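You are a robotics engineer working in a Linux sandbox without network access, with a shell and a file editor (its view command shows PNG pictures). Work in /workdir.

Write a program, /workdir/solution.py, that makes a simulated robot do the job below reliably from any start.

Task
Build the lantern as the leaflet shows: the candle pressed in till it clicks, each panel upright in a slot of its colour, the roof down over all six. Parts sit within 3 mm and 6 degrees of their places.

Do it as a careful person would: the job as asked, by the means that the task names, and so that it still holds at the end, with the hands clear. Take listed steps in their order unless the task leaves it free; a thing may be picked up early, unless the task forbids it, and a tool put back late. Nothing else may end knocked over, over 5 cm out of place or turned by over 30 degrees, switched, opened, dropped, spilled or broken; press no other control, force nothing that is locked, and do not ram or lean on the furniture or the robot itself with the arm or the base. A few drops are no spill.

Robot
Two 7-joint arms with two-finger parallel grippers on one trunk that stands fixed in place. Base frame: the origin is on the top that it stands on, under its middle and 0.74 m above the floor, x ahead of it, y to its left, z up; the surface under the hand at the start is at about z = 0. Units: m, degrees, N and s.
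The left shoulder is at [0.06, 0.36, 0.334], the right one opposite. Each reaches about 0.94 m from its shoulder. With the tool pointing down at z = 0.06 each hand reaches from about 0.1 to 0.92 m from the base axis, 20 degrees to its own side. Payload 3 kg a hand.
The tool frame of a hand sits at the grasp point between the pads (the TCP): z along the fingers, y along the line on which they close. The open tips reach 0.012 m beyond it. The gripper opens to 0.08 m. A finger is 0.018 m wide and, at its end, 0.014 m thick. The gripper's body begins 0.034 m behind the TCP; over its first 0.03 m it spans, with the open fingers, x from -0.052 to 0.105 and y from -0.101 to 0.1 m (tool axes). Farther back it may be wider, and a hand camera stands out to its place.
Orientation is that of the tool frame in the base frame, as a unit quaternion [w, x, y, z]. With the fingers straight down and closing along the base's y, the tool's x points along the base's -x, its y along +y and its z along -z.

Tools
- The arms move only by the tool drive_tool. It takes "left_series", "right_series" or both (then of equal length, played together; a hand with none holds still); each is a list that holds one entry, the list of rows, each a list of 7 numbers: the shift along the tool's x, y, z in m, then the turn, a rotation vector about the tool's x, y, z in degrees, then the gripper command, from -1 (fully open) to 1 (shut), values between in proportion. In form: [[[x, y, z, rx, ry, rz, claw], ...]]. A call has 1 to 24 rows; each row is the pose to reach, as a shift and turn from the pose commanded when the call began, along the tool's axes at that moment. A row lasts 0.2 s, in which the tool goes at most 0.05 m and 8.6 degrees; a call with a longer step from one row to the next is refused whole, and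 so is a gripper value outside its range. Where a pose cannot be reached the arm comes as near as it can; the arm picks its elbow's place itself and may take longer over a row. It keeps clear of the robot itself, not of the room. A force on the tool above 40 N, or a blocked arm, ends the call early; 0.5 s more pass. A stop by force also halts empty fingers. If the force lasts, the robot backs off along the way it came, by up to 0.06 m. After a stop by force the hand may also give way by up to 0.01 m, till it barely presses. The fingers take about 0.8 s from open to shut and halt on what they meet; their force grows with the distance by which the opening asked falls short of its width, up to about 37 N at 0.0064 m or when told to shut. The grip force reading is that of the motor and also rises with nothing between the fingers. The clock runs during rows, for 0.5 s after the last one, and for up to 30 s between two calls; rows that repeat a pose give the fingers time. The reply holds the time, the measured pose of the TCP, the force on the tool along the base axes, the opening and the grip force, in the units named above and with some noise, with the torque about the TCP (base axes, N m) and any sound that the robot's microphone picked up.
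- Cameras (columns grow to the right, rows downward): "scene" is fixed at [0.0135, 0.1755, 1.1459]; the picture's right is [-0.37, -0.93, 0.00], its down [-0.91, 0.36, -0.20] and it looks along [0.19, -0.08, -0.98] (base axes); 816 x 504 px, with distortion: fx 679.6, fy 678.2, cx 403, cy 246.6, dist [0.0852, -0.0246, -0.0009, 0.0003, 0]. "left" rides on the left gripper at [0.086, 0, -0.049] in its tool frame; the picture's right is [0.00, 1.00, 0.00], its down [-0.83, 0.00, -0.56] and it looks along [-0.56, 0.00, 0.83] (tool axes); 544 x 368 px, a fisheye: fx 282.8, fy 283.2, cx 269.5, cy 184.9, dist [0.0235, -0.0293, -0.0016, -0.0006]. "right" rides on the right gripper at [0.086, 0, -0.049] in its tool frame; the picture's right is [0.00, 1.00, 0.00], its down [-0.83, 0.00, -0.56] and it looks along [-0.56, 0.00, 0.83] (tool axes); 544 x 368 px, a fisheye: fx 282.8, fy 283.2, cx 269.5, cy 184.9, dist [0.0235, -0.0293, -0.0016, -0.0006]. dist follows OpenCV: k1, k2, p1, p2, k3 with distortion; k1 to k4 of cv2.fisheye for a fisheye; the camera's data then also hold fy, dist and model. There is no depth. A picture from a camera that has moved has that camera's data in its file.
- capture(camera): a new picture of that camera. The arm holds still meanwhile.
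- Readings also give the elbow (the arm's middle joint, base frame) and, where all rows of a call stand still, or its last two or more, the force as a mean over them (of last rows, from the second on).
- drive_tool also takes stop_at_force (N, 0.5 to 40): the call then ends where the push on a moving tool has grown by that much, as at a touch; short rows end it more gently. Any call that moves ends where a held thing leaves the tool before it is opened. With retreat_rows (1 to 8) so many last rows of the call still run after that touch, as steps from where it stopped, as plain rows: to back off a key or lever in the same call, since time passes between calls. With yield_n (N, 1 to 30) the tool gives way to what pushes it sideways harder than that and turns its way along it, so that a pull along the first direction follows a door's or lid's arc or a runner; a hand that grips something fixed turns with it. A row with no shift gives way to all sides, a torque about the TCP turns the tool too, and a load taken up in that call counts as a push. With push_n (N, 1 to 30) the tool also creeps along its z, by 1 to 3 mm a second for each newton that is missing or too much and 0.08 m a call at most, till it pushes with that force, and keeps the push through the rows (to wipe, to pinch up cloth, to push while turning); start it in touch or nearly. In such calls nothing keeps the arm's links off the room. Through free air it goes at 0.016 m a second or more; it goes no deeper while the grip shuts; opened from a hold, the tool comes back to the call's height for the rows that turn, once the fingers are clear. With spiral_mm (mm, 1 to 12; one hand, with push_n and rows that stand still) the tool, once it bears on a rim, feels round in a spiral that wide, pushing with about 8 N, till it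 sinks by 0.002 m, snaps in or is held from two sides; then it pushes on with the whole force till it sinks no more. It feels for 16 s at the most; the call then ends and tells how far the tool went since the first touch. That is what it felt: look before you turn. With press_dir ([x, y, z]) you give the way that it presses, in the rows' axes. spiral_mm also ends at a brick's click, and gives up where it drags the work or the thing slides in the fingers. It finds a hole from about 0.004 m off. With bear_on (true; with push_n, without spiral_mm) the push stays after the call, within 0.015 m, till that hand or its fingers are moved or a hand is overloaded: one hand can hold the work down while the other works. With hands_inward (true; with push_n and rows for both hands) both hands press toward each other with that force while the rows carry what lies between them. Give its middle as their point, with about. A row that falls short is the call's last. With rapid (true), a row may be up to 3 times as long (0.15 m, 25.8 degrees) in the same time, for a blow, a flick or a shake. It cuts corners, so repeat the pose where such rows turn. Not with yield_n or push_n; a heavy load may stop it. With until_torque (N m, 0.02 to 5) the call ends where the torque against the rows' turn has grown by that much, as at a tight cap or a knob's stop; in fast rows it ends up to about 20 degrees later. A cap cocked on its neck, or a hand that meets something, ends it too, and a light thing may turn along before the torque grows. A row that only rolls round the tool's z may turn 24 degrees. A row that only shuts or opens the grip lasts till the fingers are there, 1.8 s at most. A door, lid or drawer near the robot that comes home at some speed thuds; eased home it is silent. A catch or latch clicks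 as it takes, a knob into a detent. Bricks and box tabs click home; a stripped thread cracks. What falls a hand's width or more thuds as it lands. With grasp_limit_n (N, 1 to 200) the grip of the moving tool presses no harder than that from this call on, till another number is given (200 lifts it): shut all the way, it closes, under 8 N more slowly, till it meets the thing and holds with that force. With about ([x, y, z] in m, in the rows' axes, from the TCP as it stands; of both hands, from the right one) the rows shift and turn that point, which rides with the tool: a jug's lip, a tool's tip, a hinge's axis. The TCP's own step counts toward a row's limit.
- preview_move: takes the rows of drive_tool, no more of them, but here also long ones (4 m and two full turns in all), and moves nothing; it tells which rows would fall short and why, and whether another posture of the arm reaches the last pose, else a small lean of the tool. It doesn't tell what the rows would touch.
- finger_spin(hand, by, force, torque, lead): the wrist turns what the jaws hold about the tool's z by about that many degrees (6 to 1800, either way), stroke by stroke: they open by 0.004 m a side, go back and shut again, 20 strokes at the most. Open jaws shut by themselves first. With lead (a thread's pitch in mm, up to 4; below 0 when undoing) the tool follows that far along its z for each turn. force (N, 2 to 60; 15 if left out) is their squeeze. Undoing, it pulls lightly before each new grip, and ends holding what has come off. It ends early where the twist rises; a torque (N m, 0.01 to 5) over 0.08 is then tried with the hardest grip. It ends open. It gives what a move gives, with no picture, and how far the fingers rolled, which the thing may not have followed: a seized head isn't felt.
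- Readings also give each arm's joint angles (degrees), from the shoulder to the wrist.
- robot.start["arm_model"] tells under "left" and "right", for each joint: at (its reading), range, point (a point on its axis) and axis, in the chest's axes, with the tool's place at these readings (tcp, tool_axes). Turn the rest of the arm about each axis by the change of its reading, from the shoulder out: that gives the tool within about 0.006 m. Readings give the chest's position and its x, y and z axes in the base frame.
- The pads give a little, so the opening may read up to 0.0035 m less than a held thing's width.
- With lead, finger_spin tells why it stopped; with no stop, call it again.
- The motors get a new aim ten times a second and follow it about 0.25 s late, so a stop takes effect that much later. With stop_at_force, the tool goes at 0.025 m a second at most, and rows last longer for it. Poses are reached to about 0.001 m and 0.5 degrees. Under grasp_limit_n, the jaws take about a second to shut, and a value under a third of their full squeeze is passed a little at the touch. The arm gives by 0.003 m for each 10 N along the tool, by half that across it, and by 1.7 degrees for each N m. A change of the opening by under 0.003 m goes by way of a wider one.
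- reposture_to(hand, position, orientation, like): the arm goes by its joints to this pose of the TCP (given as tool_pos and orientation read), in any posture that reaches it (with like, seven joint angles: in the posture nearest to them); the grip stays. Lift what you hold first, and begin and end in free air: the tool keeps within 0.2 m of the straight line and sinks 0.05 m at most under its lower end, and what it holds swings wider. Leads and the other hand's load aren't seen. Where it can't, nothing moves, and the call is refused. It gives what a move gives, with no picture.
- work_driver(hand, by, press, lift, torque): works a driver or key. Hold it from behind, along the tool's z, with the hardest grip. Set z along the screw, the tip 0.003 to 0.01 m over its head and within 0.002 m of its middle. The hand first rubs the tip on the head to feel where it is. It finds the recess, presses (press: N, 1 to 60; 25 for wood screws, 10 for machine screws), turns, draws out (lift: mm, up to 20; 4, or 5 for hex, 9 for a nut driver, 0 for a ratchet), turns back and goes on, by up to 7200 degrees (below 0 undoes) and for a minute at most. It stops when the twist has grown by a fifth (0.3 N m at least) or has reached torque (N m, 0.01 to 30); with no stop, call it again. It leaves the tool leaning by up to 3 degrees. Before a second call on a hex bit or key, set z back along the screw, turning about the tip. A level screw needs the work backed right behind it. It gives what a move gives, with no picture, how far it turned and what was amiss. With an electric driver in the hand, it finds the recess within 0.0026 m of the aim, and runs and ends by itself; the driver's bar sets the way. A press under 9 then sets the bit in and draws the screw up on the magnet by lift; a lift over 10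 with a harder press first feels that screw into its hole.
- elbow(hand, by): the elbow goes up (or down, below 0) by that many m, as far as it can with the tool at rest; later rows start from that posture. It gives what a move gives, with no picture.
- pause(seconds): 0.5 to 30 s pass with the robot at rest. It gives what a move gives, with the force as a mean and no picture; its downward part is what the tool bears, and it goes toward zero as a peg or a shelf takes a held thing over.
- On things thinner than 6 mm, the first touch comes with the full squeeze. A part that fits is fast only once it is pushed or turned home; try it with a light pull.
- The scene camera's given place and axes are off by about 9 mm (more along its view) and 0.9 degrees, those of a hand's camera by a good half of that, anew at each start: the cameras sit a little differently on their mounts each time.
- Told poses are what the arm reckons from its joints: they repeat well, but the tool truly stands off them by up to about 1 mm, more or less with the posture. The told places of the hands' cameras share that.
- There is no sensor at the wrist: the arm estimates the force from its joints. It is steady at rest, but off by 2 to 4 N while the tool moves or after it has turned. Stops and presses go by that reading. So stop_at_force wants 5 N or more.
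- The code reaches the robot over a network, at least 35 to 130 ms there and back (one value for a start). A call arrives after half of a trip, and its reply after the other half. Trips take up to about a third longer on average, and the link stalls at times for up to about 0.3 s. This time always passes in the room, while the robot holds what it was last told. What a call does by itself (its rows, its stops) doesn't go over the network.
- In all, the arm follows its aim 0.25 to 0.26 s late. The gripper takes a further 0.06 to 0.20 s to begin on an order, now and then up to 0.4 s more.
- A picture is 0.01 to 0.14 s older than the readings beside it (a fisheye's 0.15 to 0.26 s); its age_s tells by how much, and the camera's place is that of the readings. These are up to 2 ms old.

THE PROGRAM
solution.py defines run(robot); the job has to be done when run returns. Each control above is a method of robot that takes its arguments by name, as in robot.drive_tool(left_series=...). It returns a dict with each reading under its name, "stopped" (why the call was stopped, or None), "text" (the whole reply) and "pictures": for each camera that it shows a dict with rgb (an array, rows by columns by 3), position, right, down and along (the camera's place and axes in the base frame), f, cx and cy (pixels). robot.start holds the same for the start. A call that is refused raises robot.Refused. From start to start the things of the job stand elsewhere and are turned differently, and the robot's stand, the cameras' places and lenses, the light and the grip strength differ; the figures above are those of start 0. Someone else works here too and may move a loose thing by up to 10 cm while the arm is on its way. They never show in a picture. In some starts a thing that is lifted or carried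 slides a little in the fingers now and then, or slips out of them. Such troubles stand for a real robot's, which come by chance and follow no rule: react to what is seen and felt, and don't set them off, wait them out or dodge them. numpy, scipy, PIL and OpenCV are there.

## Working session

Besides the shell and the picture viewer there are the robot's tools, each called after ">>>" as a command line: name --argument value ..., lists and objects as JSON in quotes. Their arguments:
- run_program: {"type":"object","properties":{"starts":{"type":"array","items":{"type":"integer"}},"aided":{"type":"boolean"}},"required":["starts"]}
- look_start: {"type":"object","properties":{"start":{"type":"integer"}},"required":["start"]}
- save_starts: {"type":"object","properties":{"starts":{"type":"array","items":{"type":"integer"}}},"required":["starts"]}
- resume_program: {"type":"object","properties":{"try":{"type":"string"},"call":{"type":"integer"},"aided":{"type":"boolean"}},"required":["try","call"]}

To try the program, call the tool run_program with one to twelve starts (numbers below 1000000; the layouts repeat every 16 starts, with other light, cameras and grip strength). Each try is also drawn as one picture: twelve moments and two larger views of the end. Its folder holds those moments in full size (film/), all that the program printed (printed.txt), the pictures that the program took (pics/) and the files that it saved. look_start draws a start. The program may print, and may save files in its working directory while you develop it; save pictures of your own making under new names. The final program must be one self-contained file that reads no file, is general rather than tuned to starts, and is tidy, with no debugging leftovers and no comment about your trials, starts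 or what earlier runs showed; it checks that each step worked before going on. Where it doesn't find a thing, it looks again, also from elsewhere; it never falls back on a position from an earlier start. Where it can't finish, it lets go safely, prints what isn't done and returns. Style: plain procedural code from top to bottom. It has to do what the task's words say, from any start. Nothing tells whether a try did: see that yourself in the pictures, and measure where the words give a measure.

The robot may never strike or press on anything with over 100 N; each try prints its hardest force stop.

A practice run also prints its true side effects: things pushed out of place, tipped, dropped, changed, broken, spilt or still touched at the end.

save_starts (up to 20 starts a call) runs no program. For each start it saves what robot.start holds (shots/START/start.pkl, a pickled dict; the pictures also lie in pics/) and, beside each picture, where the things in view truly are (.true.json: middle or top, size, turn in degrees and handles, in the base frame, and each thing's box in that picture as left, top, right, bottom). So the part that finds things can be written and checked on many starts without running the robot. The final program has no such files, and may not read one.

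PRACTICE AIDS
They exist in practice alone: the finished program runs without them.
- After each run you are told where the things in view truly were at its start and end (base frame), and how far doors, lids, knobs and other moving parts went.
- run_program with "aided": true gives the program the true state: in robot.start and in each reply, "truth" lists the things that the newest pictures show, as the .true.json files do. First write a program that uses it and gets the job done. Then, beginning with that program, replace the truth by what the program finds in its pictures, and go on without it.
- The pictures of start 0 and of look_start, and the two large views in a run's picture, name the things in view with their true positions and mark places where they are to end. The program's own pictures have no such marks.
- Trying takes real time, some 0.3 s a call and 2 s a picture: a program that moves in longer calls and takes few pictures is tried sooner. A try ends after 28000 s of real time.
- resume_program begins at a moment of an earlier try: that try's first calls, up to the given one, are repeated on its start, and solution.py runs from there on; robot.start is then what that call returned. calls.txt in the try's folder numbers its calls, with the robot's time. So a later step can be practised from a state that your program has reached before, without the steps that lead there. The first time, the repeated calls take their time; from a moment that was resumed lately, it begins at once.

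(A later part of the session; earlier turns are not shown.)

View /workdir/view/lay.png

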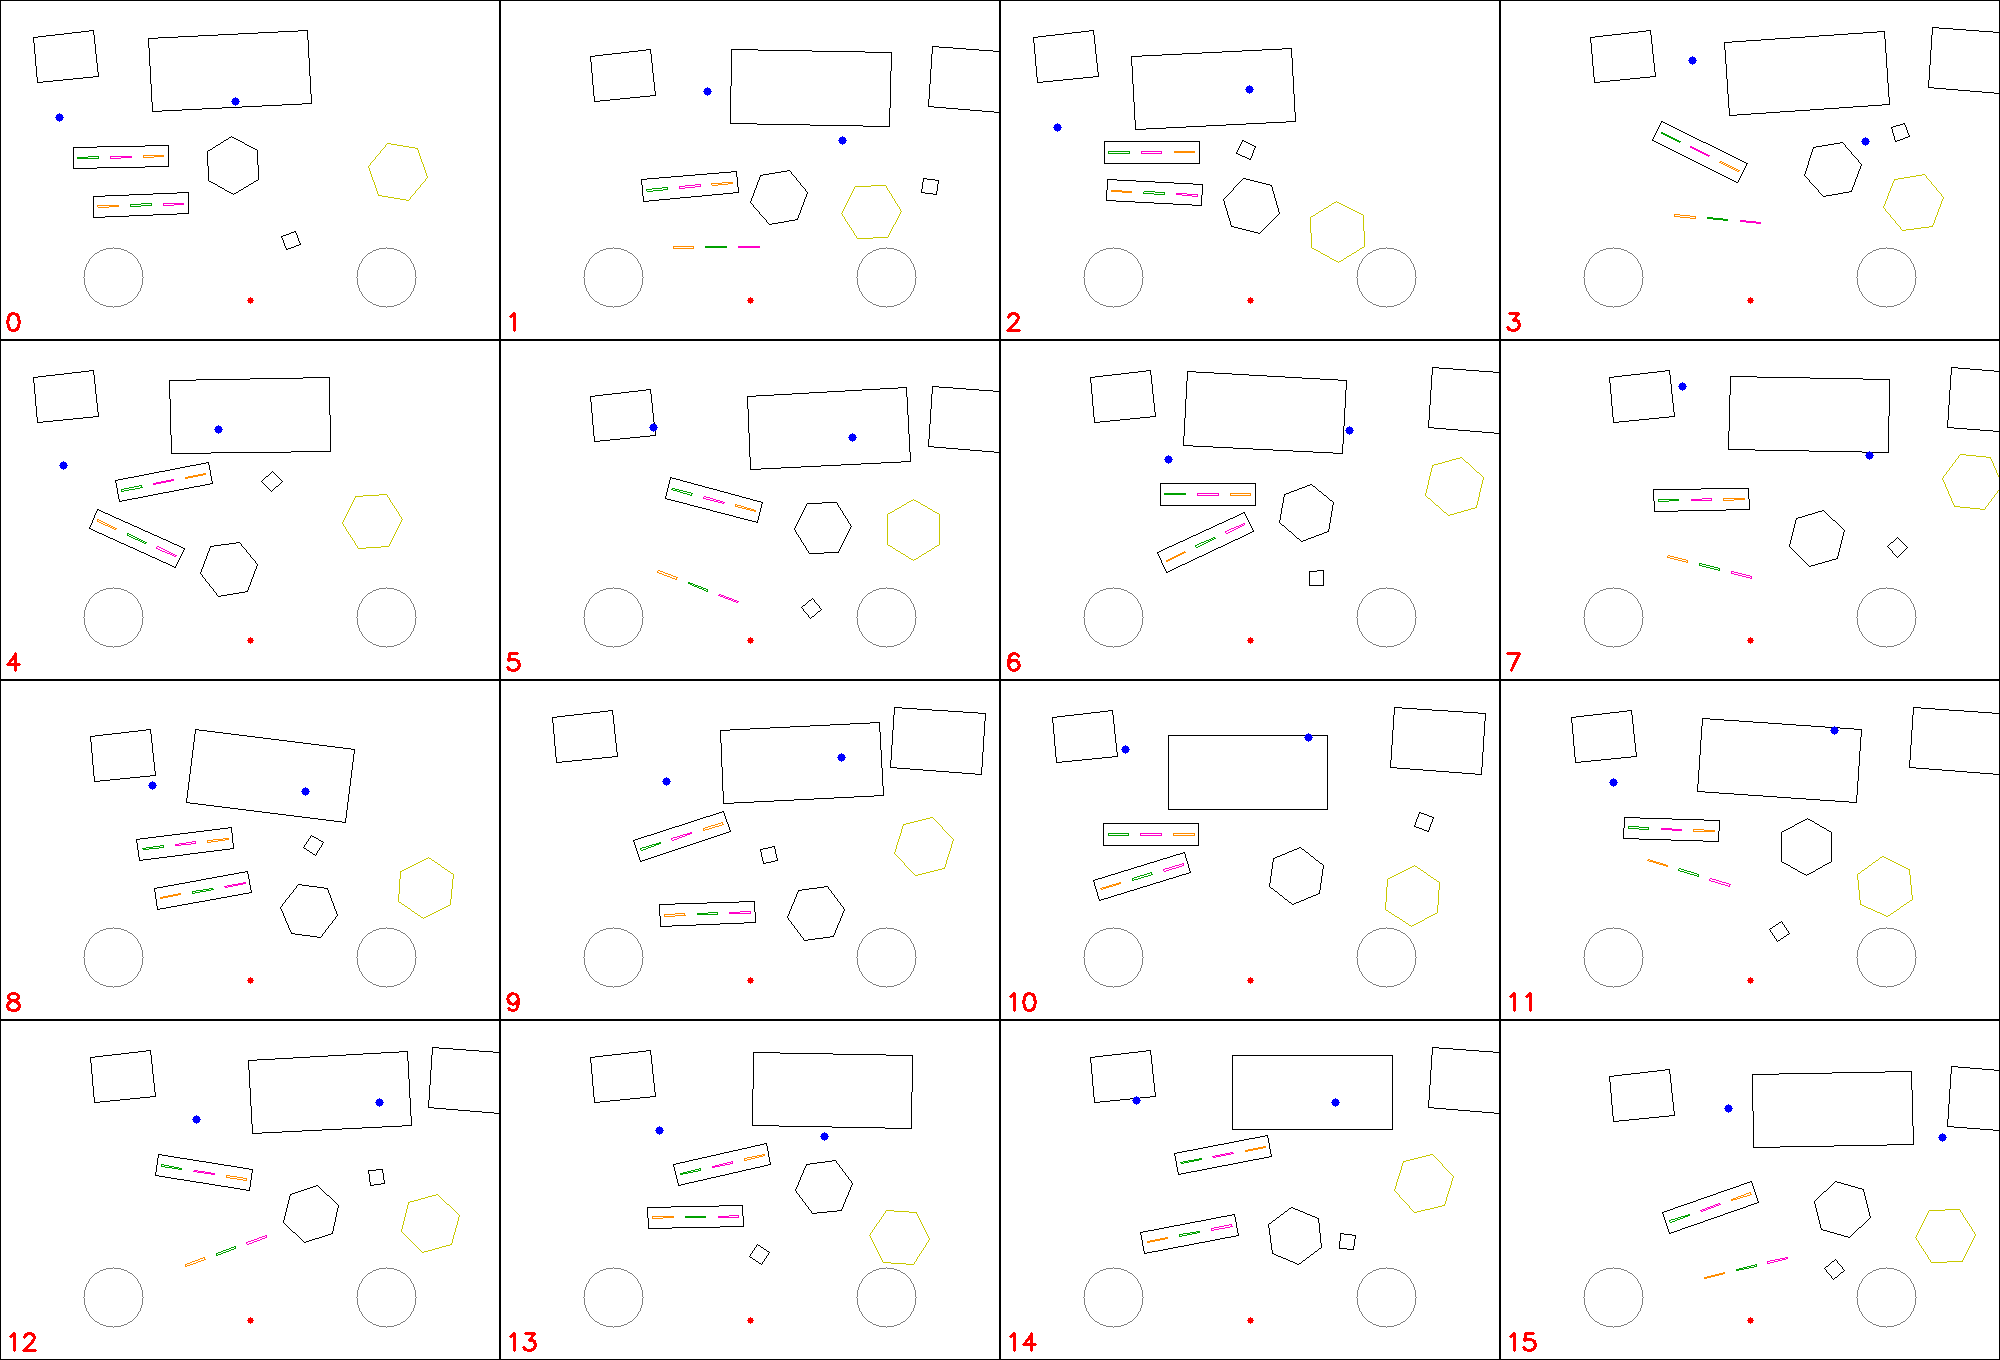

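View /workdir/view/leaf.png

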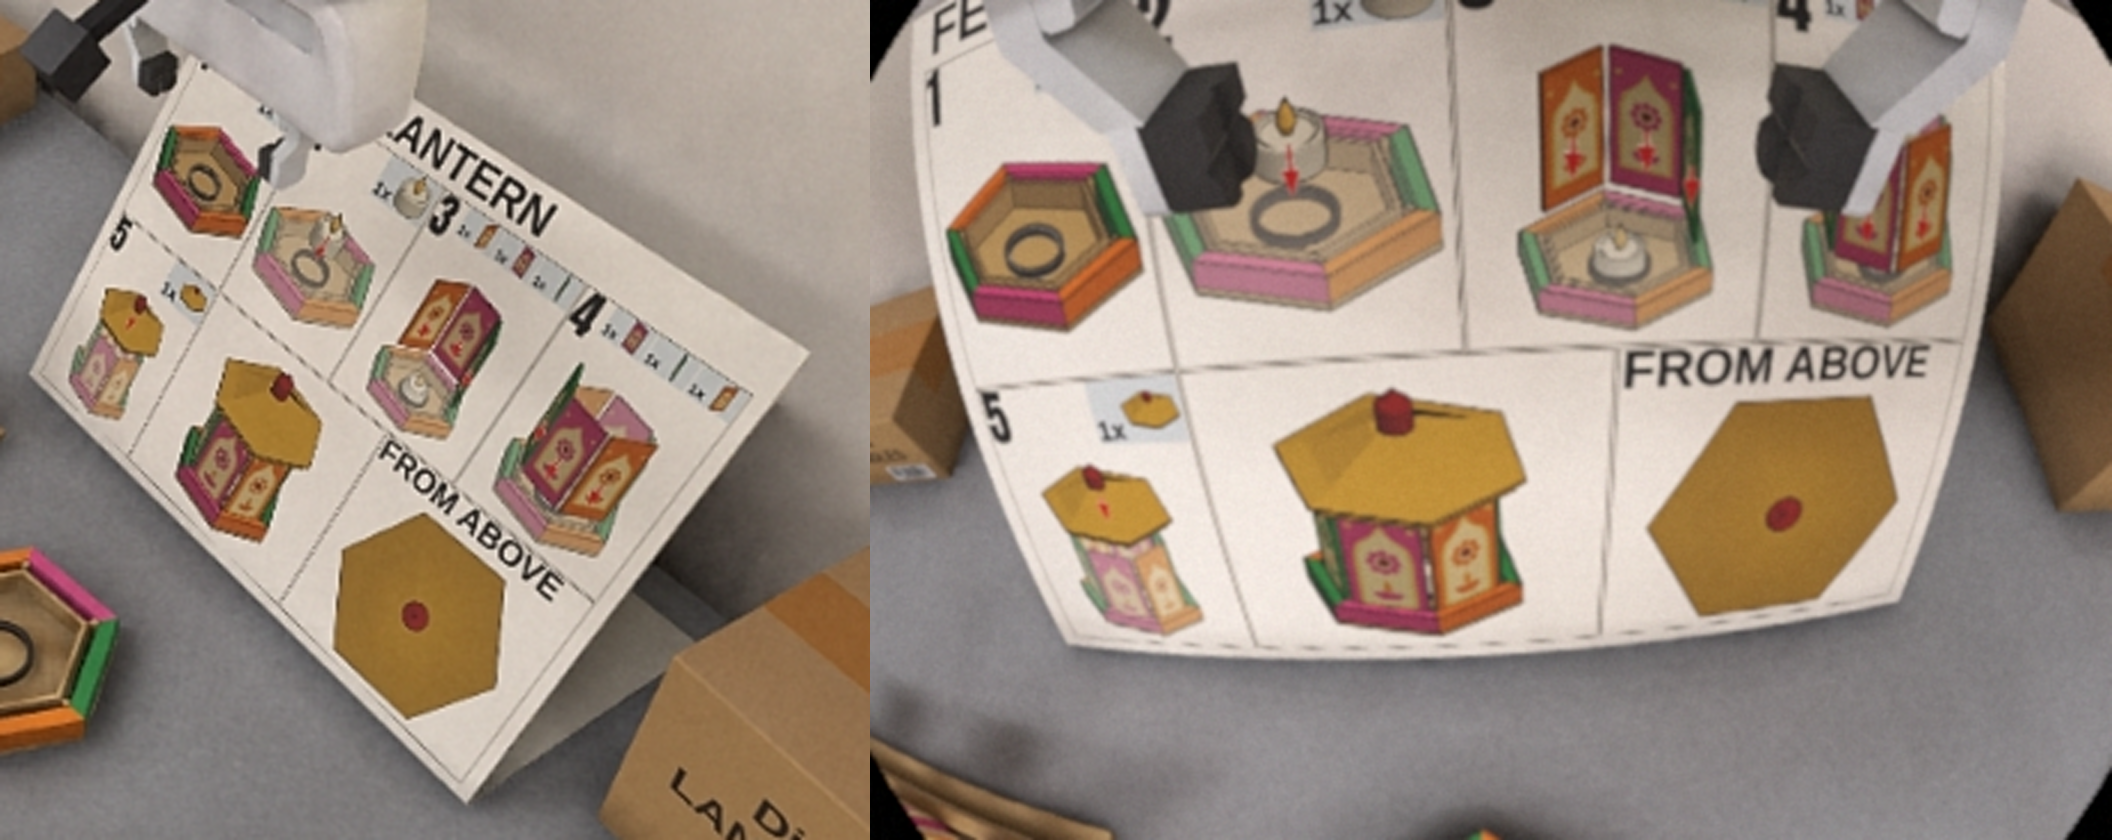

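```bash
mkdir -p /workdir/dev; cd /workdir/dev; cat > xlib.py <<'E'
import os, pickle, time
import numpy as np
from scipy.spatial.transform import Rotation as Rot

ST = {}
LOG = []

def rot_of(q):
    return Rot.from_quat([q[1], q[2], q[3], q[0]]).as_matrix()

def note(r):
    for h in ('left', 'right'):
        if h + '_tool_pos' in r:
            ST[h] = (np.array(r[h + '_tool_pos']), rot_of(r[h + '_orientation']))
    ST['last'] = r
    return r

def down(yaw, tilt=0.0, roll=0.0):
    return Rot.from_euler('z', yaw, degrees=True).as_matrix() @ np.diag([-1., 1, -1]) @ Rot.from_euler('yx', [tilt, roll], degrees=True).as_matrix()

GR = {'left': -1.0, 'right': -1.0}

def rows_to(h, p, R, step=0.04, dstep=8.0, grip=None):
    p0, R0 = ST[h]
    d = R0.T @ (np.array(p) - p0)
    rv = np.degrees(Rot.from_matrix(R0.T @ R).as_rotvec())
    n = max(1, int(np.ceil(max(np.linalg.norm(d) / step, np.linalg.norm(rv) / dstep))))
    g = GR[h] if grip is None else grip
    return [list(map(float, np.r_[d * k / n, rv * k / n, g])) for k in range(1, n + 1)]

def move(robot, h, p, R, step=0.04, grip=None, hold=0, **kw):
    if grip is not None:
        GR[h] = grip
    while True:
        rows = rows_to(h, p, R, step)
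        rows += [rows[-1]] * hold
        r = note(robot.drive_tool(**{h + '_series': [rows[:24]]}, **kw))
        if len(rows) <= 24 or r['stopped']:
            break
    e = np.linalg.norm(ST[h][0] - p)
    print('move', h, np.round(p, 4), '->', ST[h][0], 'err %.1fmm' % (e * 1e3), 'F', r[h + '_ft_force'], 'T', r[h + '_torque'], 'open', r[h + '_opening'], r[h + '_gripper_force'], r['stopped'], 't', r['clock'], list(r.get('pictures', {})))
    return r

def snap(robot, cam, tag=''):
    r = note(robot.capture(camera=cam))
    LOG.append(dict(tag=tag, cam=cam, pic=r['pictures'][cam], reply={k: v for k, v in r.items() if k != 'pictures'}))
    return r

CAMP = np.array([0.086, 0, -0.049]); CAMA = np.array([-0.562, 0, 0.827])

def look_at(robot, h, target, dist, yaw, tilt=0.0, roll=0.0, tag=''):
    R = down(yaw, tilt, roll)
    p = np.array(target) - R @ (CAMP + CAMA * dist)
    move(robot, h, p, R, hold=2)
    return snap(robot, h, tag)

def save(name='log.pkl'):
    pickle.dump(LOG, open(name, 'wb'))

def truth(r, name):
    t = r['truth']
    if isinstance(t, dict): t = t.get('things', t)
    return [x for x in t if x['name'] == name]
E
cat > e1.py <<'E'
def run(robot):
    print(os.getcwd(), os.listdir('.'), os.path.exists('/workdir/dev'), [a for a in dir(robot) if not a.startswith('_')])
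    s = note(robot.start)
    print(type(s['truth']), s['truth'][:2] if isinstance(s['truth'], list) else list(s['truth']))
    B = np.array(truth(s, 'lantern base')[0]['centre'])
    C = np.array(truth(s, 'battery candle')[0]['centre'])
    F = np.array(truth(s, 'lantern roof')[0]['centre'])
    r = move(robot, 'right', ST['right'][0] + [-0.05, 0, 0.12], down(0))
    print(r['text']); print(list(r))
    move(robot, 'right', [0.35, -0.3, 0.35], down(0))
    r = snap(robot, 'right', 'survey'); print(r['text']); print(list(r))
    print(robot.preview_move(right_series=[[[0.27, 0.14, 0.33, 0, 0, 0, -1]]]))
    for yaw, tilt, d in [(0, -34, 0.2), (0, 0, 0.16), (90, 0, 0.16), (90, 25, 0.18)]:
        look_at(robot, 'right', F, d, yaw, tilt, tag='roof')
    move(robot, 'right', [0.3, -0.3, 0.25], down(60))
    for yaw, tilt, d in [(60, -34, 0.16), (60, 0, 0.14), (100, 0, 0.14)]:
        look_at(robot, 'right', C, d, yaw, tilt, tag='candle')
    move(robot, 'right', [0.3, -0.1, 0.25], down(60))
    for yaw, tilt, d in [(60, -34, 0.25), (60, -34, 0.15), (0, -34, 0.15), (0, 0, 0.16), (30, 0, 0.16), (60, 0, 0.16), (90, 0, 0.16), (120, 0, 0.16), (120, 0, 0.25), (150, 0, 0.25)]:
        look_at(robot, 'right', B, d, yaw, tilt, tag='base')
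    move(robot, 'right', [0.35, -0.35, 0.35], down(60))
    move(robot, 'left', [0.35, 0.3, 0.35], down(0))
    snap(robot, 'left', 'survey')
    snap(robot, 'scene', 'survey')
    P = np.array([0.378, 0.254, 0.10])
    for yaw, tilt, d in [(0, 0, 0.2), (-45, 0, 0.17), (-90, 0, 0.16), (-90, -34, 0.16)]:
        look_at(robot, 'left', P, d, yaw, tilt, tag='panel')
    move(robot, 'left', [0.35, 0.15, 0.25], down(-90))
    for yaw, tilt, d in [(-90, -34, 0.2), (-60, -20, 0.2), (-120, -20, 0.2)]:
        look_at(robot, 'left', B, d, yaw, tilt, tag='base')
    save()
E
cat xlib.py e1.py > ../solution.py; python3 -c "
from xlib import *
print(down(0,-34)@CAMA, down(0,34)@CAMA)"
```

```text
[ 0.92837165  0.         -0.37134766] [ 0.00346658  0.         -0.99988048]
```

```bash
cd /workdir/dev; sed -i 's/, -34, /, 34, /g; s/, -20, /, 20, /g; s/(90, 25, 0.18)/(90, -25, 0.18)/' e1.py; cat xlib.py e1.py > ../solution.py; grep -n "for yaw" e1.py
```

```text
13:    for yaw, tilt, d in [(0, 34, 0.2), (0, 0, 0.16), (90, 0, 0.16), (90, -25, 0.18)]:
16:    for yaw, tilt, d in [(60, 34, 0.16), (60, 0, 0.14), (100, 0, 0.14)]:
19:    for yaw, tilt, d in [(60, 34, 0.25), (60, 34, 0.15), (0, 34, 0.15), (0, 0, 0.16), (30, 0, 0.16), (60, 0, 0.16), (90, 0, 0.16), (120, 0, 0.16), (120, 0, 0.25), (150, 0, 0.25)]:
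26:    for yaw, tilt, d in [(0, 0, 0.2), (-45, 0, 0.17), (-90, 0, 0.16), (-90, 34, 0.16)]:
29:    for yaw, tilt, d in [(-90, 34, 0.2), (-60, 20, 0.2), (-120, 20, 0.2)]:
```

>>> run_program --starts '[0]' --aided true

```text
start 0: the program ran to its end; ended at 53 s after 59 calls; force stops 0; side effects: none; picture: runs/002_start0/film.png
truly, at the start (base frame, m): lantern base middle [0.354, 0.045, 0.012], turned -178.0 degrees; pink panel middle [0.252, 0.201, 0.064], turned -88.0 degrees; orange panel middle [0.247, 0.373, 0.064], turned -88.0 degrees; green panel middle [0.374, 0.426, 0.064], turned -89.0 degrees; pink panel middle [0.376, 0.34, 0.064], turned -89.0 degrees; orange panel middle [0.378, 0.254, 0.064], turned -89.0 degrees; green panel middle [0.25, 0.287, 0.064], turned -88.0 degrees; lantern roof middle [0.337, -0.39, 0.034], turned 140.0 degrees; battery candle middle [0.157, -0.108, 0.02], turned -159.0 degrees; leaflet middle [0.603, 0.053, 0.133], turned -87.0 degrees; candle carton middle [0.64, 0.485, 0.035], turned -84.0 degrees; panel holder middle [0.376, 0.34, 0.012], turned -89.0 degrees; panel holder middle [0.25, 0.287, 0.012], turned -88.0 degrees
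truly, at the end (base frame, m): lantern base middle [0.354, 0.045, 0.012], turned -178.0 degrees; pink panel middle [0.252, 0.201, 0.064], turned -88.0 degrees; orange panel middle [0.247, 0.373, 0.064], turned -88.0 degrees; green panel middle [0.374, 0.426, 0.064], turned -89.0 degrees; pink panel middle [0.376, 0.34, 0.064], turned -89.0 degrees; orange panel middle [0.378, 0.254, 0.064], turned -89.0 degrees; green panel middle [0.25, 0.287, 0.064], turned -88.0 degrees; lantern roof middle [0.401, -0.465, 0.034], turned 141.0 degrees; battery candle middle [0.157, -0.108, 0.02], turned -159.0 degrees; leaflet middle [0.603, 0.053, 0.133], turned -87.0 degrees; panel holder middle [0.25, 0.287, 0.012], turned -88.0 degrees; panel holder middle [0.376, 0.34, 0.012], turned -89.0 degrees; lantern kit carton middle [0.63, -0.445, 0.075], turned -94.0 degrees
3] -> [ 0.3184 -0.3701  0.1863] err 437.4mm F [2.3, 2.1, 1.8] T [-0.5, 0.09, 0.16] open 0.08 0.0 None t 25.0 []
move right [0.3501 0.045  0.0953] -> [ 0.3184 -0.3701  0.1863] err 426.1mm F [2.3, 2.2, 1.7] T [-0.5, 0.09, 0.15] open 0.08 0.1 None t 26.0 []
move right [0.3506 0.043  0.0953] -> [ 0.3184 -0.3701  0.1863] err 424.3mm F [2.0, 2.0, 1.5] T [-0.47, 0.05, 0.14] open 0.08 0.1 None t 27.0 []
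move right [0.352  0.0416 0.0953] -> [ 0.3184 -0.3701  0.1863] err 423.0mm F [1.9, 1.8, 1.5] T [-0.44, 0.07, 0.11] open 0.08 0.0 None t 28.0 []
move right [0.354  0.0411 0.0953] -> [ 0.3184 -0.3701  0.1863] err 422.6mm F [1.8, 1.6, 1.4] T [-0.41, 0.05, 0.09] open 0.08 0.1 None t 29.0 []
move right [0.356  0.0416 0.0953] -> [ 0.3184 -0.3701  0.1863] err 423.3mm F [1.8, 1.7, 1.3] T [-0.42, 0.06, 0.09] open 0.08 0.0 None t 29.9 []
move right [ 0.3812 -0.0022  0.1698] -> [ 0.3184 -0.3701  0.1863] err 373.6mm F [1.8, 1.4, 1.1] T [-0.4, 0.05, 0.11] open 0.08 0.1 None t 30.9 []
move right [0.4012 0.0177 0.1698] -> [ 0.3184 -0.3701  0.1863] err 396.9mm F [1.9, 1.3, 1.0] T [-0.39, 0.05, 0.1] open 0.08 0.0 None t 31.9 []
move right [ 0.35 -0.35  0.35] -> [ 0.3184 -0.3701  0.1863] err 167.9mm F [1.9, 1.5, 1.7] T [-0.42, 0.05, 0.1] open 0.08 0.0 None t 32.9 []
move left [0.35 0.3  0.35] -> [0.3493 0.2995 0.3497] err 0.9mm F [-0.8, 0.0, 0.6] T [0.15, 0.04, -0.04] open 0.08 0.1 None t 34.7 []
move left [0.3516 0.254  0.2164] -> [0.3518 0.2534 0.2169] err 0.8mm F [-0.2, 1.0, -0.5] T [-0.04, 0.08, 0.07] open 0.08 0.0 None t 36.8 []
move left [0.3713 0.2607 0.1916] -> [0.3715 0.2607 0.1917] err 0.3mm F [0.4, 0.7, -1.5] T [-0.17, 0.16, 0.18] open 0.08 0.1 None t 39.2 []
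move left [0.378  0.2579 0.1833] -> [0.3782 0.2581 0.1828] err 0.6mm F [0.6, -0.6, -3.6] T [0.02, 0.16, 0.33] open 0.08 0.0 None t 41.6 []
move left [0.378  0.2107 0.1713] -> [0.3779 0.2103 0.1714] err 0.4mm F [0.4, 0.2, -4.3] T [0.1, 0.07, 0.15] open 0.08 0.2 None t 43.7 []
move left [0.35 0.15 0.25] -> [0.35   0.1502 0.2509] err 0.9mm F [-0.3, -0.4, -3.7] T [-0.07, 0.06, 0.12] open 0.08 0.1 None t 45.5 []
move left [0.354  0.0018 0.1233] -> [0.3542 0.0019 0.1222] err 1.1mm F [0.0, 0.6, -3.7] T [0.07, 0.13, 0.14] open 0.08 0.0 None t 47.5 []
move left [0.3615 0.032  0.1304] -> [0.3612 0.0321 0.1311] err 0.8mm F [0.4, 0.2, -2.9] T [-0.02, -0.1, 0.14] open 0.08 0.0 None t 49.7 []
move left [0.3465 0.032  0.1304] -> [0.3467 0.0315 0.1302] err 0.6mm F [0.0, -0.4, -4.5] T [0.04, -0.06, 0.12] open 0.08 0.0 None t 52.5 []
```

```bash
cd /workdir/runs/002_start0; ls . pics film | head -30; head -c 6500 printed.txt; head -20 calls.txt | cut -c1-200
```

```text
.:
calls.txt
film
film.png
log.pkl
pics
printed.txt
solution.py

film:
00_0s.png
01_7s.png
02_15s.png
03_20s.png
04_26s.png
05_31s.png
06_31s.png
07_35s.png
08_42s.png
09_48s.png
10_53s.png
11_53s.png

pics:
000_left.json
000_left.png
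000_right.json
000_right.png
000_scene.json
000_scene.png
/workdir/runs/002_start0 ['.link', 'solution.py', 'printed.txt', 'pics'] True ['Refused', 'start']
<class 'list'> [{'name': 'lantern base', 'centre': [0.354, 0.045, 0.012], 'size': [0.152, 0.132, 0.023], 'yaw': -178.0, 'tilt': 0, 'foot_top_z': [0.0, 0.023]}, {'name': 'pink panel', 'centre': [0.252, 0.201, 0.064], 'size': [0.054, 0.004, 0.115], 'yaw': -88.0, 'tilt': 0, 'foot_top_z': [0.006, 0.121]}]
move right [0.4711 0.0386 0.3635] -> [0.4711 0.0388 0.3646] err 1.1mm F [2.5, 0.2, -0.5] T [-0.03, 0.33, -0.05] open 0.08 0.1 None t 1.4 []
clock: 1.4
left_tool_pos: [0.4809, 0.5001, 0.3496]
left_orientation: [-0.001, 0.001, 1.0, 0.0]
left_ft_force: [-0.9, 0.1, -1.1]
left_torque: [-0.11, -0.1, 0.03]
left_opening: 0.08
left_gripper_force: 0.1
left_joint angles: [-18.6, -18.7, 0.1, 136.0, 0.0, 62.7, -18.5]
left_elbow: [0.0381, 0.3519, 0.6601]
right_tool_pos: [0.4711, 0.0388, 0.3646]
right_orientation: [0.001, -0.001, 1.0, 0.0]
right_ft_force: [2.5, 0.2, -0.5]
right_torque: [-0.03, 0.33, -0.05]
right_opening: 0.08
right_gripper_force: 0.1
right_joint angles: [37.5, 3.0, 6.8, 110.0, -0.5, 67.0, 44.4]
right_elbow: [0.1321, -0.292, 0.6453]
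right joints allow a turn about the tool's z of: [70.0, -250.0]
chest position: [0.0, 0.0, 0.3342]
chest axes: [[1.0, 0.0, 0.0], [0.0, 1.0, 0.0], [0.0, 0.0, 1.0]]
['stopped', 'text', 'clock', 'left_tool_pos', 'left_orientation', 'left_ft_force', 'left_torque', 'left_opening', 'left_gripper_force', 'left_joint angles', 'left_elbow', 'right_tool_pos', 'right_orientation', 'right_ft_force', 'right_torque', 'right_opening', 'right_gripper_force', 'right_joint angles', 'right_elbow', "right joints allow a turn about the tool's z of", 'chest position', 'chest axes', 'truth', 'pictures']
move right [ 0.35 -0.3   0.35] -> [ 0.3491 -0.3     0.3492] err 1.2mm F [1.1, 1.9, 1.1] T [-0.29, 0.15, -0.05] open 0.08 0.1 None t 4.2 []
taken
['stopped', 'text', 'taken', 'truth', 'pictures']
{'stopped': None, 'text': 'right hand would fall short: row 1 (row 1: joint 2, 4 at its end (1 is at the shoulder); short by 0.297 m and 0.0 degrees; no clear posture reaches the last pose from here; it does with the tool turned by [-15.0, 0.0, 0.0] degrees about the base axes)', 'right hand would fall short': 'row 1 (row 1: joint 2, 4 at its end (1 is at the shoulder); short by 0.297 m and 0.0 degrees; no clear posture reaches the last pose from here; it does with the tool turned by [-15.0, 0.0, 0.0] degrees about the base axes)', 'truth': [{'name': 'lantern base', 'centre': [0.354, 0.045, 0.012], 'size': [0.152, 0.132, 0.023], 'yaw': -178.0, 'tilt': 0, 'foot_top_z': [0.0, 0.023]}, {'name': 'pink panel', 'centre': [0.252, 0.201, 0.064], 'size': [0.054, 0.004, 0.115], 'yaw': -88.0, 'tilt': 0, 'foot_top_z': [0.006, 0.121]}, {'name': 'orange panel', 'centre': [0.247, 0.373, 0.064], 'size': [0.054, 0.004, 0.115], 'yaw': -88.0, 'tilt': 0, 'foot_top_z': [0.006, 0.121]}, {'name': 'green panel', 'centre': [0.374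, 0.426, 0.064], 'size': [0.054, 0.004, 0.115], 'yaw': -89.0, 'tilt': 0, 'foot_top_z': [0.006, 0.121]}, {'name': 'pink panel', 'centre': [0.376, 0.34, 0.064], 'size': [0.054, 0.004, 0.115], 'yaw': -89.0, 'tilt': 0, 'foot_top_z': [0.006, 0.121]}, {'name': 'orange panel', 'centre': [0.378, 0.254, 0.064], 'size': [0.054, 0.004, 0.115], 'yaw': -89.0, 'tilt': 0, 'foot_top_z': [0.006, 0.121]}, {'name': 'green panel', 'centre': [0.25, 0.287, 0.064], 'size': [0.054, 0.004, 0.115], 'yaw': -88.0, 'tilt': 0, 'foot_top_z': [0.006, 0.121]}, {'name': 'lantern roof', 'centre': [0.337, -0.39, 0.034], 'size': [0.159, 0.138, 0.068], 'yaw': 140.0, 'tilt': 0, 'foot_top_z': [0.0, 0.068]}, {'name': 'battery candle', 'centre': [0.157, -0.108, 0.02], 'size': [0.038, 0.038, 0.039], 'yaw': -159.0, 'tilt': 0, 'foot_top_z': [0.0, 0.039]}, {'name': 'candle carton', 'centre': [0.64, 0.485, 0.035], 'size': [0.16, 0.12, 0.07], 'yaw': -84.0, 'tilt': 0, 'foot_top_z': [0.0, 0.07]}, {'name': 'panel holder', 'centre': [0.376, 0.34, 0.012], 'size': [0.25, 0.056, 0.023], 'yaw': -89.0, 'tilt': 0, 'foot_top_z': [0.0, 0.023]}, {'name': 'lantern kit carton', 'centre': [0.63, -0.445, 0.075], 'size': [0.24, 0.16, 0.15], 'yaw': -94.0, 'tilt': 0, 'foot_top_z': [0.0, 0.15]}], 'pictures': {}}
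move right [ 0.3802 -0.39    0.1453] -> [ 0.3798 -0.3908  0.145 ] err 0.9mm F [0.3, -0.9, -0.9] T [-0.03, 0.17, 0.01] open 0.08 0.0 None t 6.7 []
move right [ 0.3331 -0.39    0.1173] -> [ 0.3335 -0.3896  0.1174] err 0.6mm F [0.7, 1.4, -0.7] T [-0.2, 0.14, -0.03] open 0.08 0.0 None t 11.3 []
move right [ 0.337  -0.3939  0.1173] -> [ 0.3363 -0.3942  0.1175] err 0.8mm F [-0.7, 0.6, 3.2] T [-0.33, -0.18, 0.32] open 0.08 0.1 None t 14.9 []
move right [ 0.337  -0.4459  0.1181] -> [ 0.3377 -0.446   0.1182] err 0.7mm F [1.0, 3.0, 1.4] T [-0.62, -0.05, 0.33] open 0.08 0.0 None t 16.9 []
move right [ 0.3  -0.3   0.25] -> [ 0.3178 -0.371   0.1862] err 97.1mm F [2.2, 2.3, 2.1] T [-0.56, 0.02, 0.19] open 0.08 0.1 None t 18.4 []
move right [ 0.1787 -0.0705  0.0913] -> [ 0.3179 -0.371   0.1862] err 344.6mm F [2.9, 2.3, 1.9] T [-0.58, 0.09, 0.23] open 0.08 0.0 None t 19.3 []
move right [ 0.1607 -0.1017  0.0868] -> [ 0.3179 -0.371   0.1862] err 327.3mm F [2.7, 2.1, 2.0] T [-0.53, 0.08, 0.21] open 0.08 0.1 None t 20.3 []
move right [ 0.1557 -0.1008  0.0868] -> [ 0.3179 -0.371   0.1862] err 330.4mm F [2.8, 2.1, 2.0] T [-0.54, 0.1, 0.21] open 0.08 0.0 None t 21.2 []
move right [ 0.3  -0.1   0.25] -> [ 0.3179 -0.371   0.1862] err 279.0mm F [2.7, 2.3, 2.0] T [-0.56, 0.08, 0.2] open 0.08 0.1 None t 22.2 []
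move right [0.3755 0.0823 0.1733] -> [ 0.3184 -0.37    0.1863] err 456.0mm F [2.4, 1.7, 1.6] T [-0.43, 0.1, 0.18] open 0.08 0.1 None t 23.1 []
move right [0.3757 0.0826 0.0733] -> [ 0.3184 -0.3701  0.1863] err 470.1mm F [2.1, 2.1, 1.6] T [-0.47, 0.07, 0.15] open 0.08 0.0 None t 24.1 []
move right [0.3974 0.045  0.0733] -> [ 0.3184 -0.3701  0.1863] err 437.4mm F [2.3, 2.1, 1.8] T [-0.5, 0.09, 0.16] open 0.08 0.0 None t 25.0 []
move right [0.3501 0.045  0.0953] -> [ 0.3184 -0.3701  0.1863] err 426.1mm F [2.3, 2.2, 1.7] T [-0.5, 0.09, 0.15] open 0.08 0.1 None t 26.0 []
move right [0.3506 0.043  0.0953] -> [ 0.3184 -0.3701  0.1863] err 424.3mm F [2.0, 2.0, 1.5] T [-0.47, 0.05, 0.14] open 0.08 0.1 None t 27.0 []
move right [0.352  0.0416 0.0953] -> [ 0.3184 -0.3701  0.1863] err 423.0mm F [1.9, 1.8, 1.5] T [-0.44, 0.07, 0.11] open 0.08 0.0 None t 28.0 []
move right [0.354  0.0411 0.0953] -> [ 0.3184 -0.3701  0.1863] err 422.6mm F [1.8, 1.6, 1.4] T [-0.41, 0.05, 0.09] open 1 1.4 s drive_tool
2 4.2 s drive_tool
3 4.3 s capture
4 4.5 s preview_move
5 6.7 s drive_tool
6 6.8 s capture
7 11.3 s drive_tool
8 11.4 s capture
9 14.9 s drive_tool
10 15.0 s capture
11 16.9 s drive_tool
12 17.0 s capture
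13 18.4 s drive_tool
14 19.3 s drive_tool
15 19.4 s capture
16 20.3 s drive_tool
17 20.4 s capture
18 21.2 s drive_tool
19 21.4 s capture
20 22.2 s drive_tool
```

```bash
cd /workdir/runs/002_start0; sed -n 13,26p calls.txt >/dev/null; python3 -c "
import pickle,numpy as np,cv2
L=pickle.load(open('log.pkl','rb'))
for i,l in enumerate(L): print(i,l['tag'],l['cam'],list(l['reply'].keys()),[(t['centre']) for t in l['reply']['truth'] if 'roof' in t['name']])
idx=[0,1,2,3,4,18,20,21,22,23,24,25]
ims=[L[i]['pic']['rgb'][:,:,::-1].copy() for i in idx]
for i,m in zip(idx,ims): cv2.putText(m,str(i),(10,30),0,1,(0,0,255),2)
cv2.imwrite('/workdir/view/a.png',np.vstack([np.hstack(ims[k*3:k*3+3]) for k in range(4)]))
print(L[1]['pic'].keys())
" | cut -c1-150; ls pics | wc -l
```

```text
0 survey right ['stopped', 'text', 'taken', 'truth'] [[0.337, -0.39, 0.034]]
1 roof right ['stopped', 'text', 'taken', 'truth'] [[0.337, -0.39, 0.034]]
2 roof right ['stopped', 'text', 'taken', 'truth'] [[0.401, -0.465, 0.034]]
3 roof right ['stopped', 'text', 'taken', 'truth'] [[0.401, -0.465, 0.034]]
4 roof right ['stopped', 'text', 'taken', 'truth'] [[0.401, -0.465, 0.034]]
5 candle right ['stopped', 'text', 'taken', 'truth'] [[0.401, -0.465, 0.034]]
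6 candle right ['stopped', 'text', 'taken', 'truth'] [[0.401, -0.465, 0.034]]
7 candle right ['stopped', 'text', 'taken', 'truth'] [[0.401, -0.465, 0.034]]
8 base right ['stopped', 'text', 'taken', 'truth'] [[0.401, -0.465, 0.034]]
9 base right ['stopped', 'text', 'taken', 'truth'] [[0.401, -0.465, 0.034]]
10 base right ['stopped', 'text', 'taken', 'truth'] [[0.401, -0.465, 0.034]]
11 base right ['stopped', 'text', 'taken', 'truth'] [[0.401, -0.465, 0.034]]
12 base right ['stopped', 'text', 'taken', 'truth'] [[0.401, -0.465, 0.034]]
13 base right ['stopped', 'text', 'taken', 'truth'] [[0.401, -0.465, 0.034]]
14 base right ['stopped', 'text', 'taken', 'truth'] [[0.401, -0.465, 0.034]]
15 base right ['stopped', 'text', 'taken', 'truth'] [[0.401, -0.465, 0.034]]
16 base right ['stopped', 'text', 'taken', 'truth'] [[0.401, -0.465, 0.034]]
17 base right ['stopped', 'text', 'taken', 'truth'] [[0.401, -0.465, 0.034]]
18 survey left ['stopped', 'text', 'taken', 'truth'] [[0.401, -0.465, 0.034]]
19 survey scene ['stopped', 'text', 'taken', 'truth'] [[0.401, -0.465, 0.034]]
20 panel left ['stopped', 'text', 'taken', 'truth'] [[0.401, -0.465, 0.034]]
21 panel left ['stopped', 'text', 'taken', 'truth'] [[0.401, -0.465, 0.034]]
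22 panel left ['stopped', 'text', 'taken', 'truth'] [[0.401, -0.465, 0.034]]
23 panel left ['stopped', 'text', 'taken', 'truth'] [[0.401, -0.465, 0.034]]
24 base left ['stopped', 'text', 'taken', 'truth'] [[0.401, -0.465, 0.034]]
25 base left ['stopped', 'text', 'taken', 'truth'] [[0.401, -0.465, 0.034]]
26 base left ['stopped', 'text', 'taken', 'truth'] [[0.401, -0.465, 0.034]]
dict_keys(['position', 'right', 'down', 'along', 'f', 'cx', 'cy', 'fy', 'dist', 'model', 'age_s', 'rgb'])
60
```

View /workdir/view/a.png

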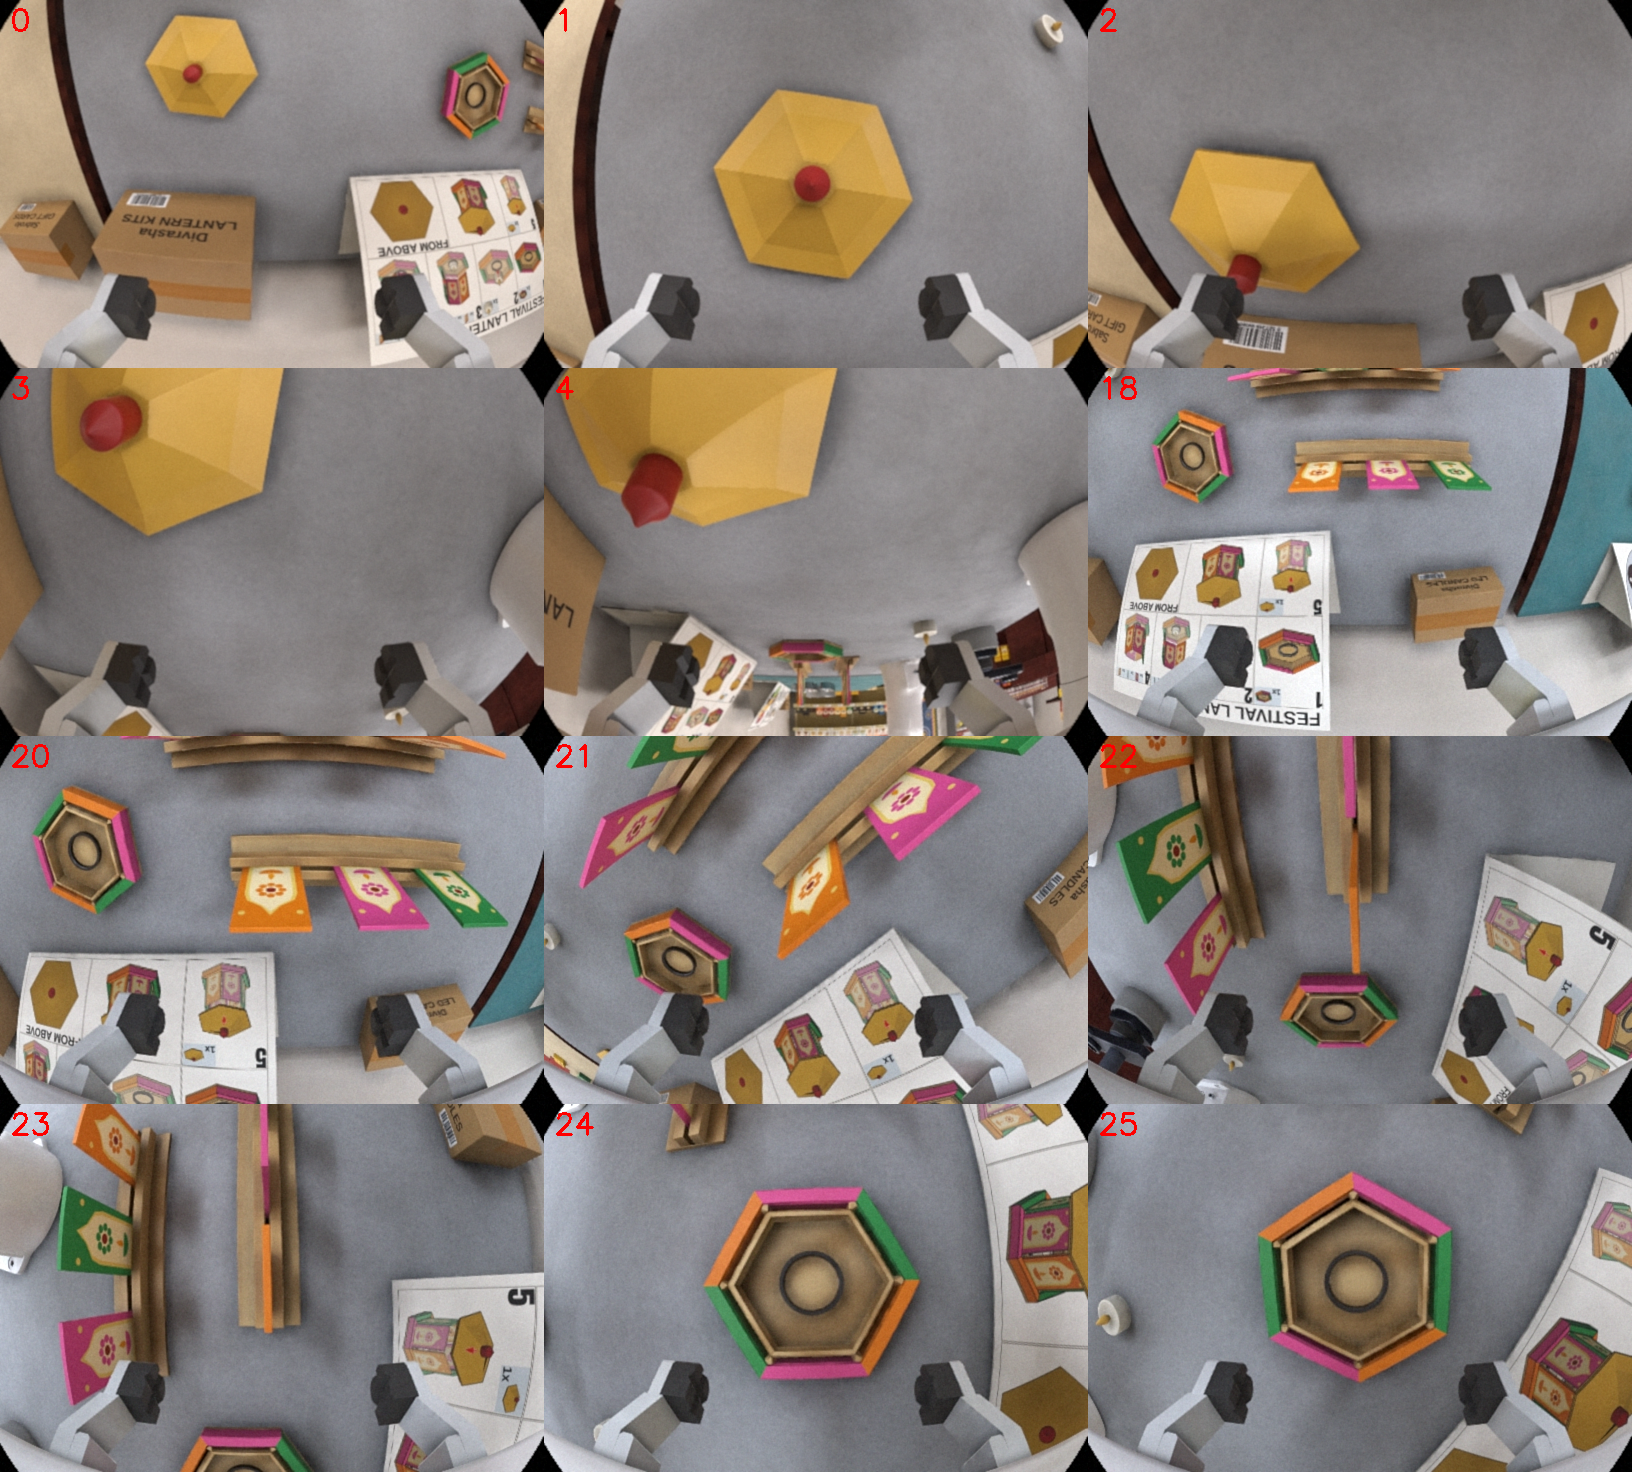

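```bash
cd /workdir/dev; cat > e2.py <<'E'
def run(robot):
    s = note(robot.start)
    print(s['text'])
    def tx(r):
        print('   ', [l for l in r['text'].split('\n') if not l.startswith(('left_', 'chest', 'right_t', 'right_o', 'right_f', 'right_g'))])
    r = note(robot.drive_tool(right_series=[[[0,0,0,0,0,0,-1]]*2])); tx(r); print(ST['right'][0])
    r = move(robot, 'right', ST['right'][0] + [0.03, 0, 0.02], ST['right'][1]); tx(r)
    r = move(robot, 'right', [0.35, -0.35, 0.35], down(60)); tx(r)
    r = note(robot.elbow(hand='right', by=-0.05)); tx(r)
    r = note(robot.pause(seconds=0.5)); tx(r)
E
cat xlib.py e2.py > ../solution.py
```

```text
(no output)
```

>>> resume_program --try "runs/002_start0" --call 13

```text
start 0: the program ran to its end; ended at 24 s after 5 calls; force stops 0; side effects: none; picture: runs/003_start0/film.png
truly, at the start (base frame, m): lantern base middle [0.354, 0.045, 0.012], turned -178.0 degrees; pink panel middle [0.252, 0.201, 0.064], turned -88.0 degrees; orange panel middle [0.247, 0.373, 0.064], turned -88.0 degrees; green panel middle [0.374, 0.426, 0.064], turned -89.0 degrees; pink panel middle [0.376, 0.34, 0.064], turned -89.0 degrees; orange panel middle [0.378, 0.254, 0.064], turned -89.0 degrees; green panel middle [0.25, 0.287, 0.064], turned -88.0 degrees; lantern roof middle [0.337, -0.39, 0.034], turned 140.0 degrees; battery candle middle [0.157, -0.108, 0.02], turned -159.0 degrees; leaflet middle [0.603, 0.053, 0.133], turned -87.0 degrees; candle carton middle [0.64, 0.485, 0.035], turned -84.0 degrees; panel holder middle [0.376, 0.34, 0.012], turned -89.0 degrees; panel holder middle [0.25, 0.287, 0.012], turned -88.0 degrees
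truly, at the end (base frame, m): lantern base middle [0.354, 0.045, 0.012], turned -178.0 degrees; pink panel middle [0.252, 0.201, 0.064], turned -88.0 degrees; orange panel middle [0.247, 0.373, 0.064], turned -88.0 degrees; green panel middle [0.374, 0.426, 0.064], turned -89.0 degrees; pink panel middle [0.376, 0.34, 0.064], turned -89.0 degrees; orange panel middle [0.378, 0.254, 0.064], turned -89.0 degrees; green panel middle [0.25, 0.287, 0.064], turned -88.0 degrees; lantern roof middle [0.401, -0.465, 0.034], turned 141.0 degrees; battery candle middle [0.157, -0.108, 0.02], turned -159.0 degrees; candle carton middle [0.64, 0.485, 0.035], turned -84.0 degrees; panel holder middle [0.376, 0.34, 0.012], turned -89.0 degrees; lantern kit carton middle [0.63, -0.445, 0.075], turned -94.0 degrees
clock: 18.4
left_tool_pos: [0.4807, 0.5002, 0.3495]
left_orientation: [-0.001, 0.001, 1.0, 0.0]
left_ft_force: [-0.6, -0.3, -0.6]
left_torque: [0.0, -0.04, 0.06]
left_opening: 0.08
left_gripper_force: 0.1
left_joint angles: [-18.5, -18.7, 0.1, 136.1, 0.0, 62.7, -18.5]
left_elbow: [0.0381, 0.3529, 0.6601]
right_tool_pos: [0.3177, -0.3711, 0.1862]
right_orientation: [0.077, -0.602, 0.792, 0.075]
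right_ft_force: [2.2, 2.3, 2.1]
right_torque: [-0.56, 0.02, 0.19]
right_opening: 0.08
right_gripper_force: 0.1
right_joint angles: [120.8, 68.0, -118.0, 173.8, 68.8, 79.8, -130.1]
right_elbow: [-0.0201, -0.083, 0.4881]
right hand out of reach, approached as far as the arm can: row 4 (row 4: the arm would meet the robot's body; short by 0.031 m and 6.0 degrees)
right joints allow a turn about the tool's z of: [10.0, -80.0]
chest position: [-0.0001, 0.0, 0.3342]
chest axes: [[1.0, 0.0, 0.0], [0.0, 1.0, 0.0], [0.0, 0.0, 1.0]]
    ['clock: 19.5', 'right_mean force: [2.69, 2.31, 1.67]', 'right_joint angles: [120.7, 67.9, -118.0, 173.8, 68.7, 79.9, -130.2]', 'right_elbow: [-0.0199, -0.084, 0.4888]', "right joints allow a turn about the tool's z of: [10.0, -80.0]"]
[ 0.3178 -0.3711  0.1862]
move right [ 0.3478 -0.3711  0.2062] -> [ 0.3482 -0.3712  0.206 ] err 0.5mm F [1.0, -0.6, 1.4] T [-0.17, -0.08, 0.21] open 0.08 0.1 None t 20.3 []
    ['clock: 20.3', 'right_joint angles: [115.7, 65.4, -118.3, 167.7, 66.2, 80.5, -129.5]', 'right_elbow: [0.0079, -0.084, 0.5011]', "right joints allow a turn about the tool's z of: [250.0, -100.0]"]
move right [ 0.35 -0.35  0.35] -> [ 0.3497 -0.3494  0.3496] err 0.8mm F [0.1, 0.8, 2.0] T [-0.24, -0.08, 0.23] open 0.08 0.1 None t 21.8 []
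    ['clock: 21.8', 'right_joint angles: [114.8, 80.8, -133.2, 153.6, 46.7, 98.6, -105.9]', 'right_elbow: [-0.012, -0.0601, 0.4402]', "right joints allow a turn about the tool's z of: [230.0, 0.0]"]
    ['clock: 22.9', 'right_joint angles: [107.5, 88.0, -131.9, 152.5, 50.7, 105.9, -111.6]', 'right_elbow: [0.0239, -0.042, 0.4001]']
    ['clock: 24.0', 'right_mean force: [1.18, 1.45, 1.57]', 'right_joint angles: [107.5, 88.0, -131.9, 152.5, 50.6, 105.9, -111.5]', 'right_elbow: [0.0239, -0.042, 0.4001]']
```

```bash
cd /workdir/runs/002_start0; python3 -c "
import pickle,numpy as np,cv2
L=pickle.load(open('log.pkl','rb'))
z=lambda i,x0,y0,w,h,f: cv2.resize(L[i]['pic']['rgb'][y0:y0+h,x0:x0+w,::-1],None,fx=f,fy=f,interpolation=cv2.INTER_CUBIC)
a=z(24,150,70,230,220,4); b=z(26,150,60,230,220,4)
cv2.imwrite('/workdir/view/a.png',np.hstack([a,b]))
"
```

```text
(no output)
```

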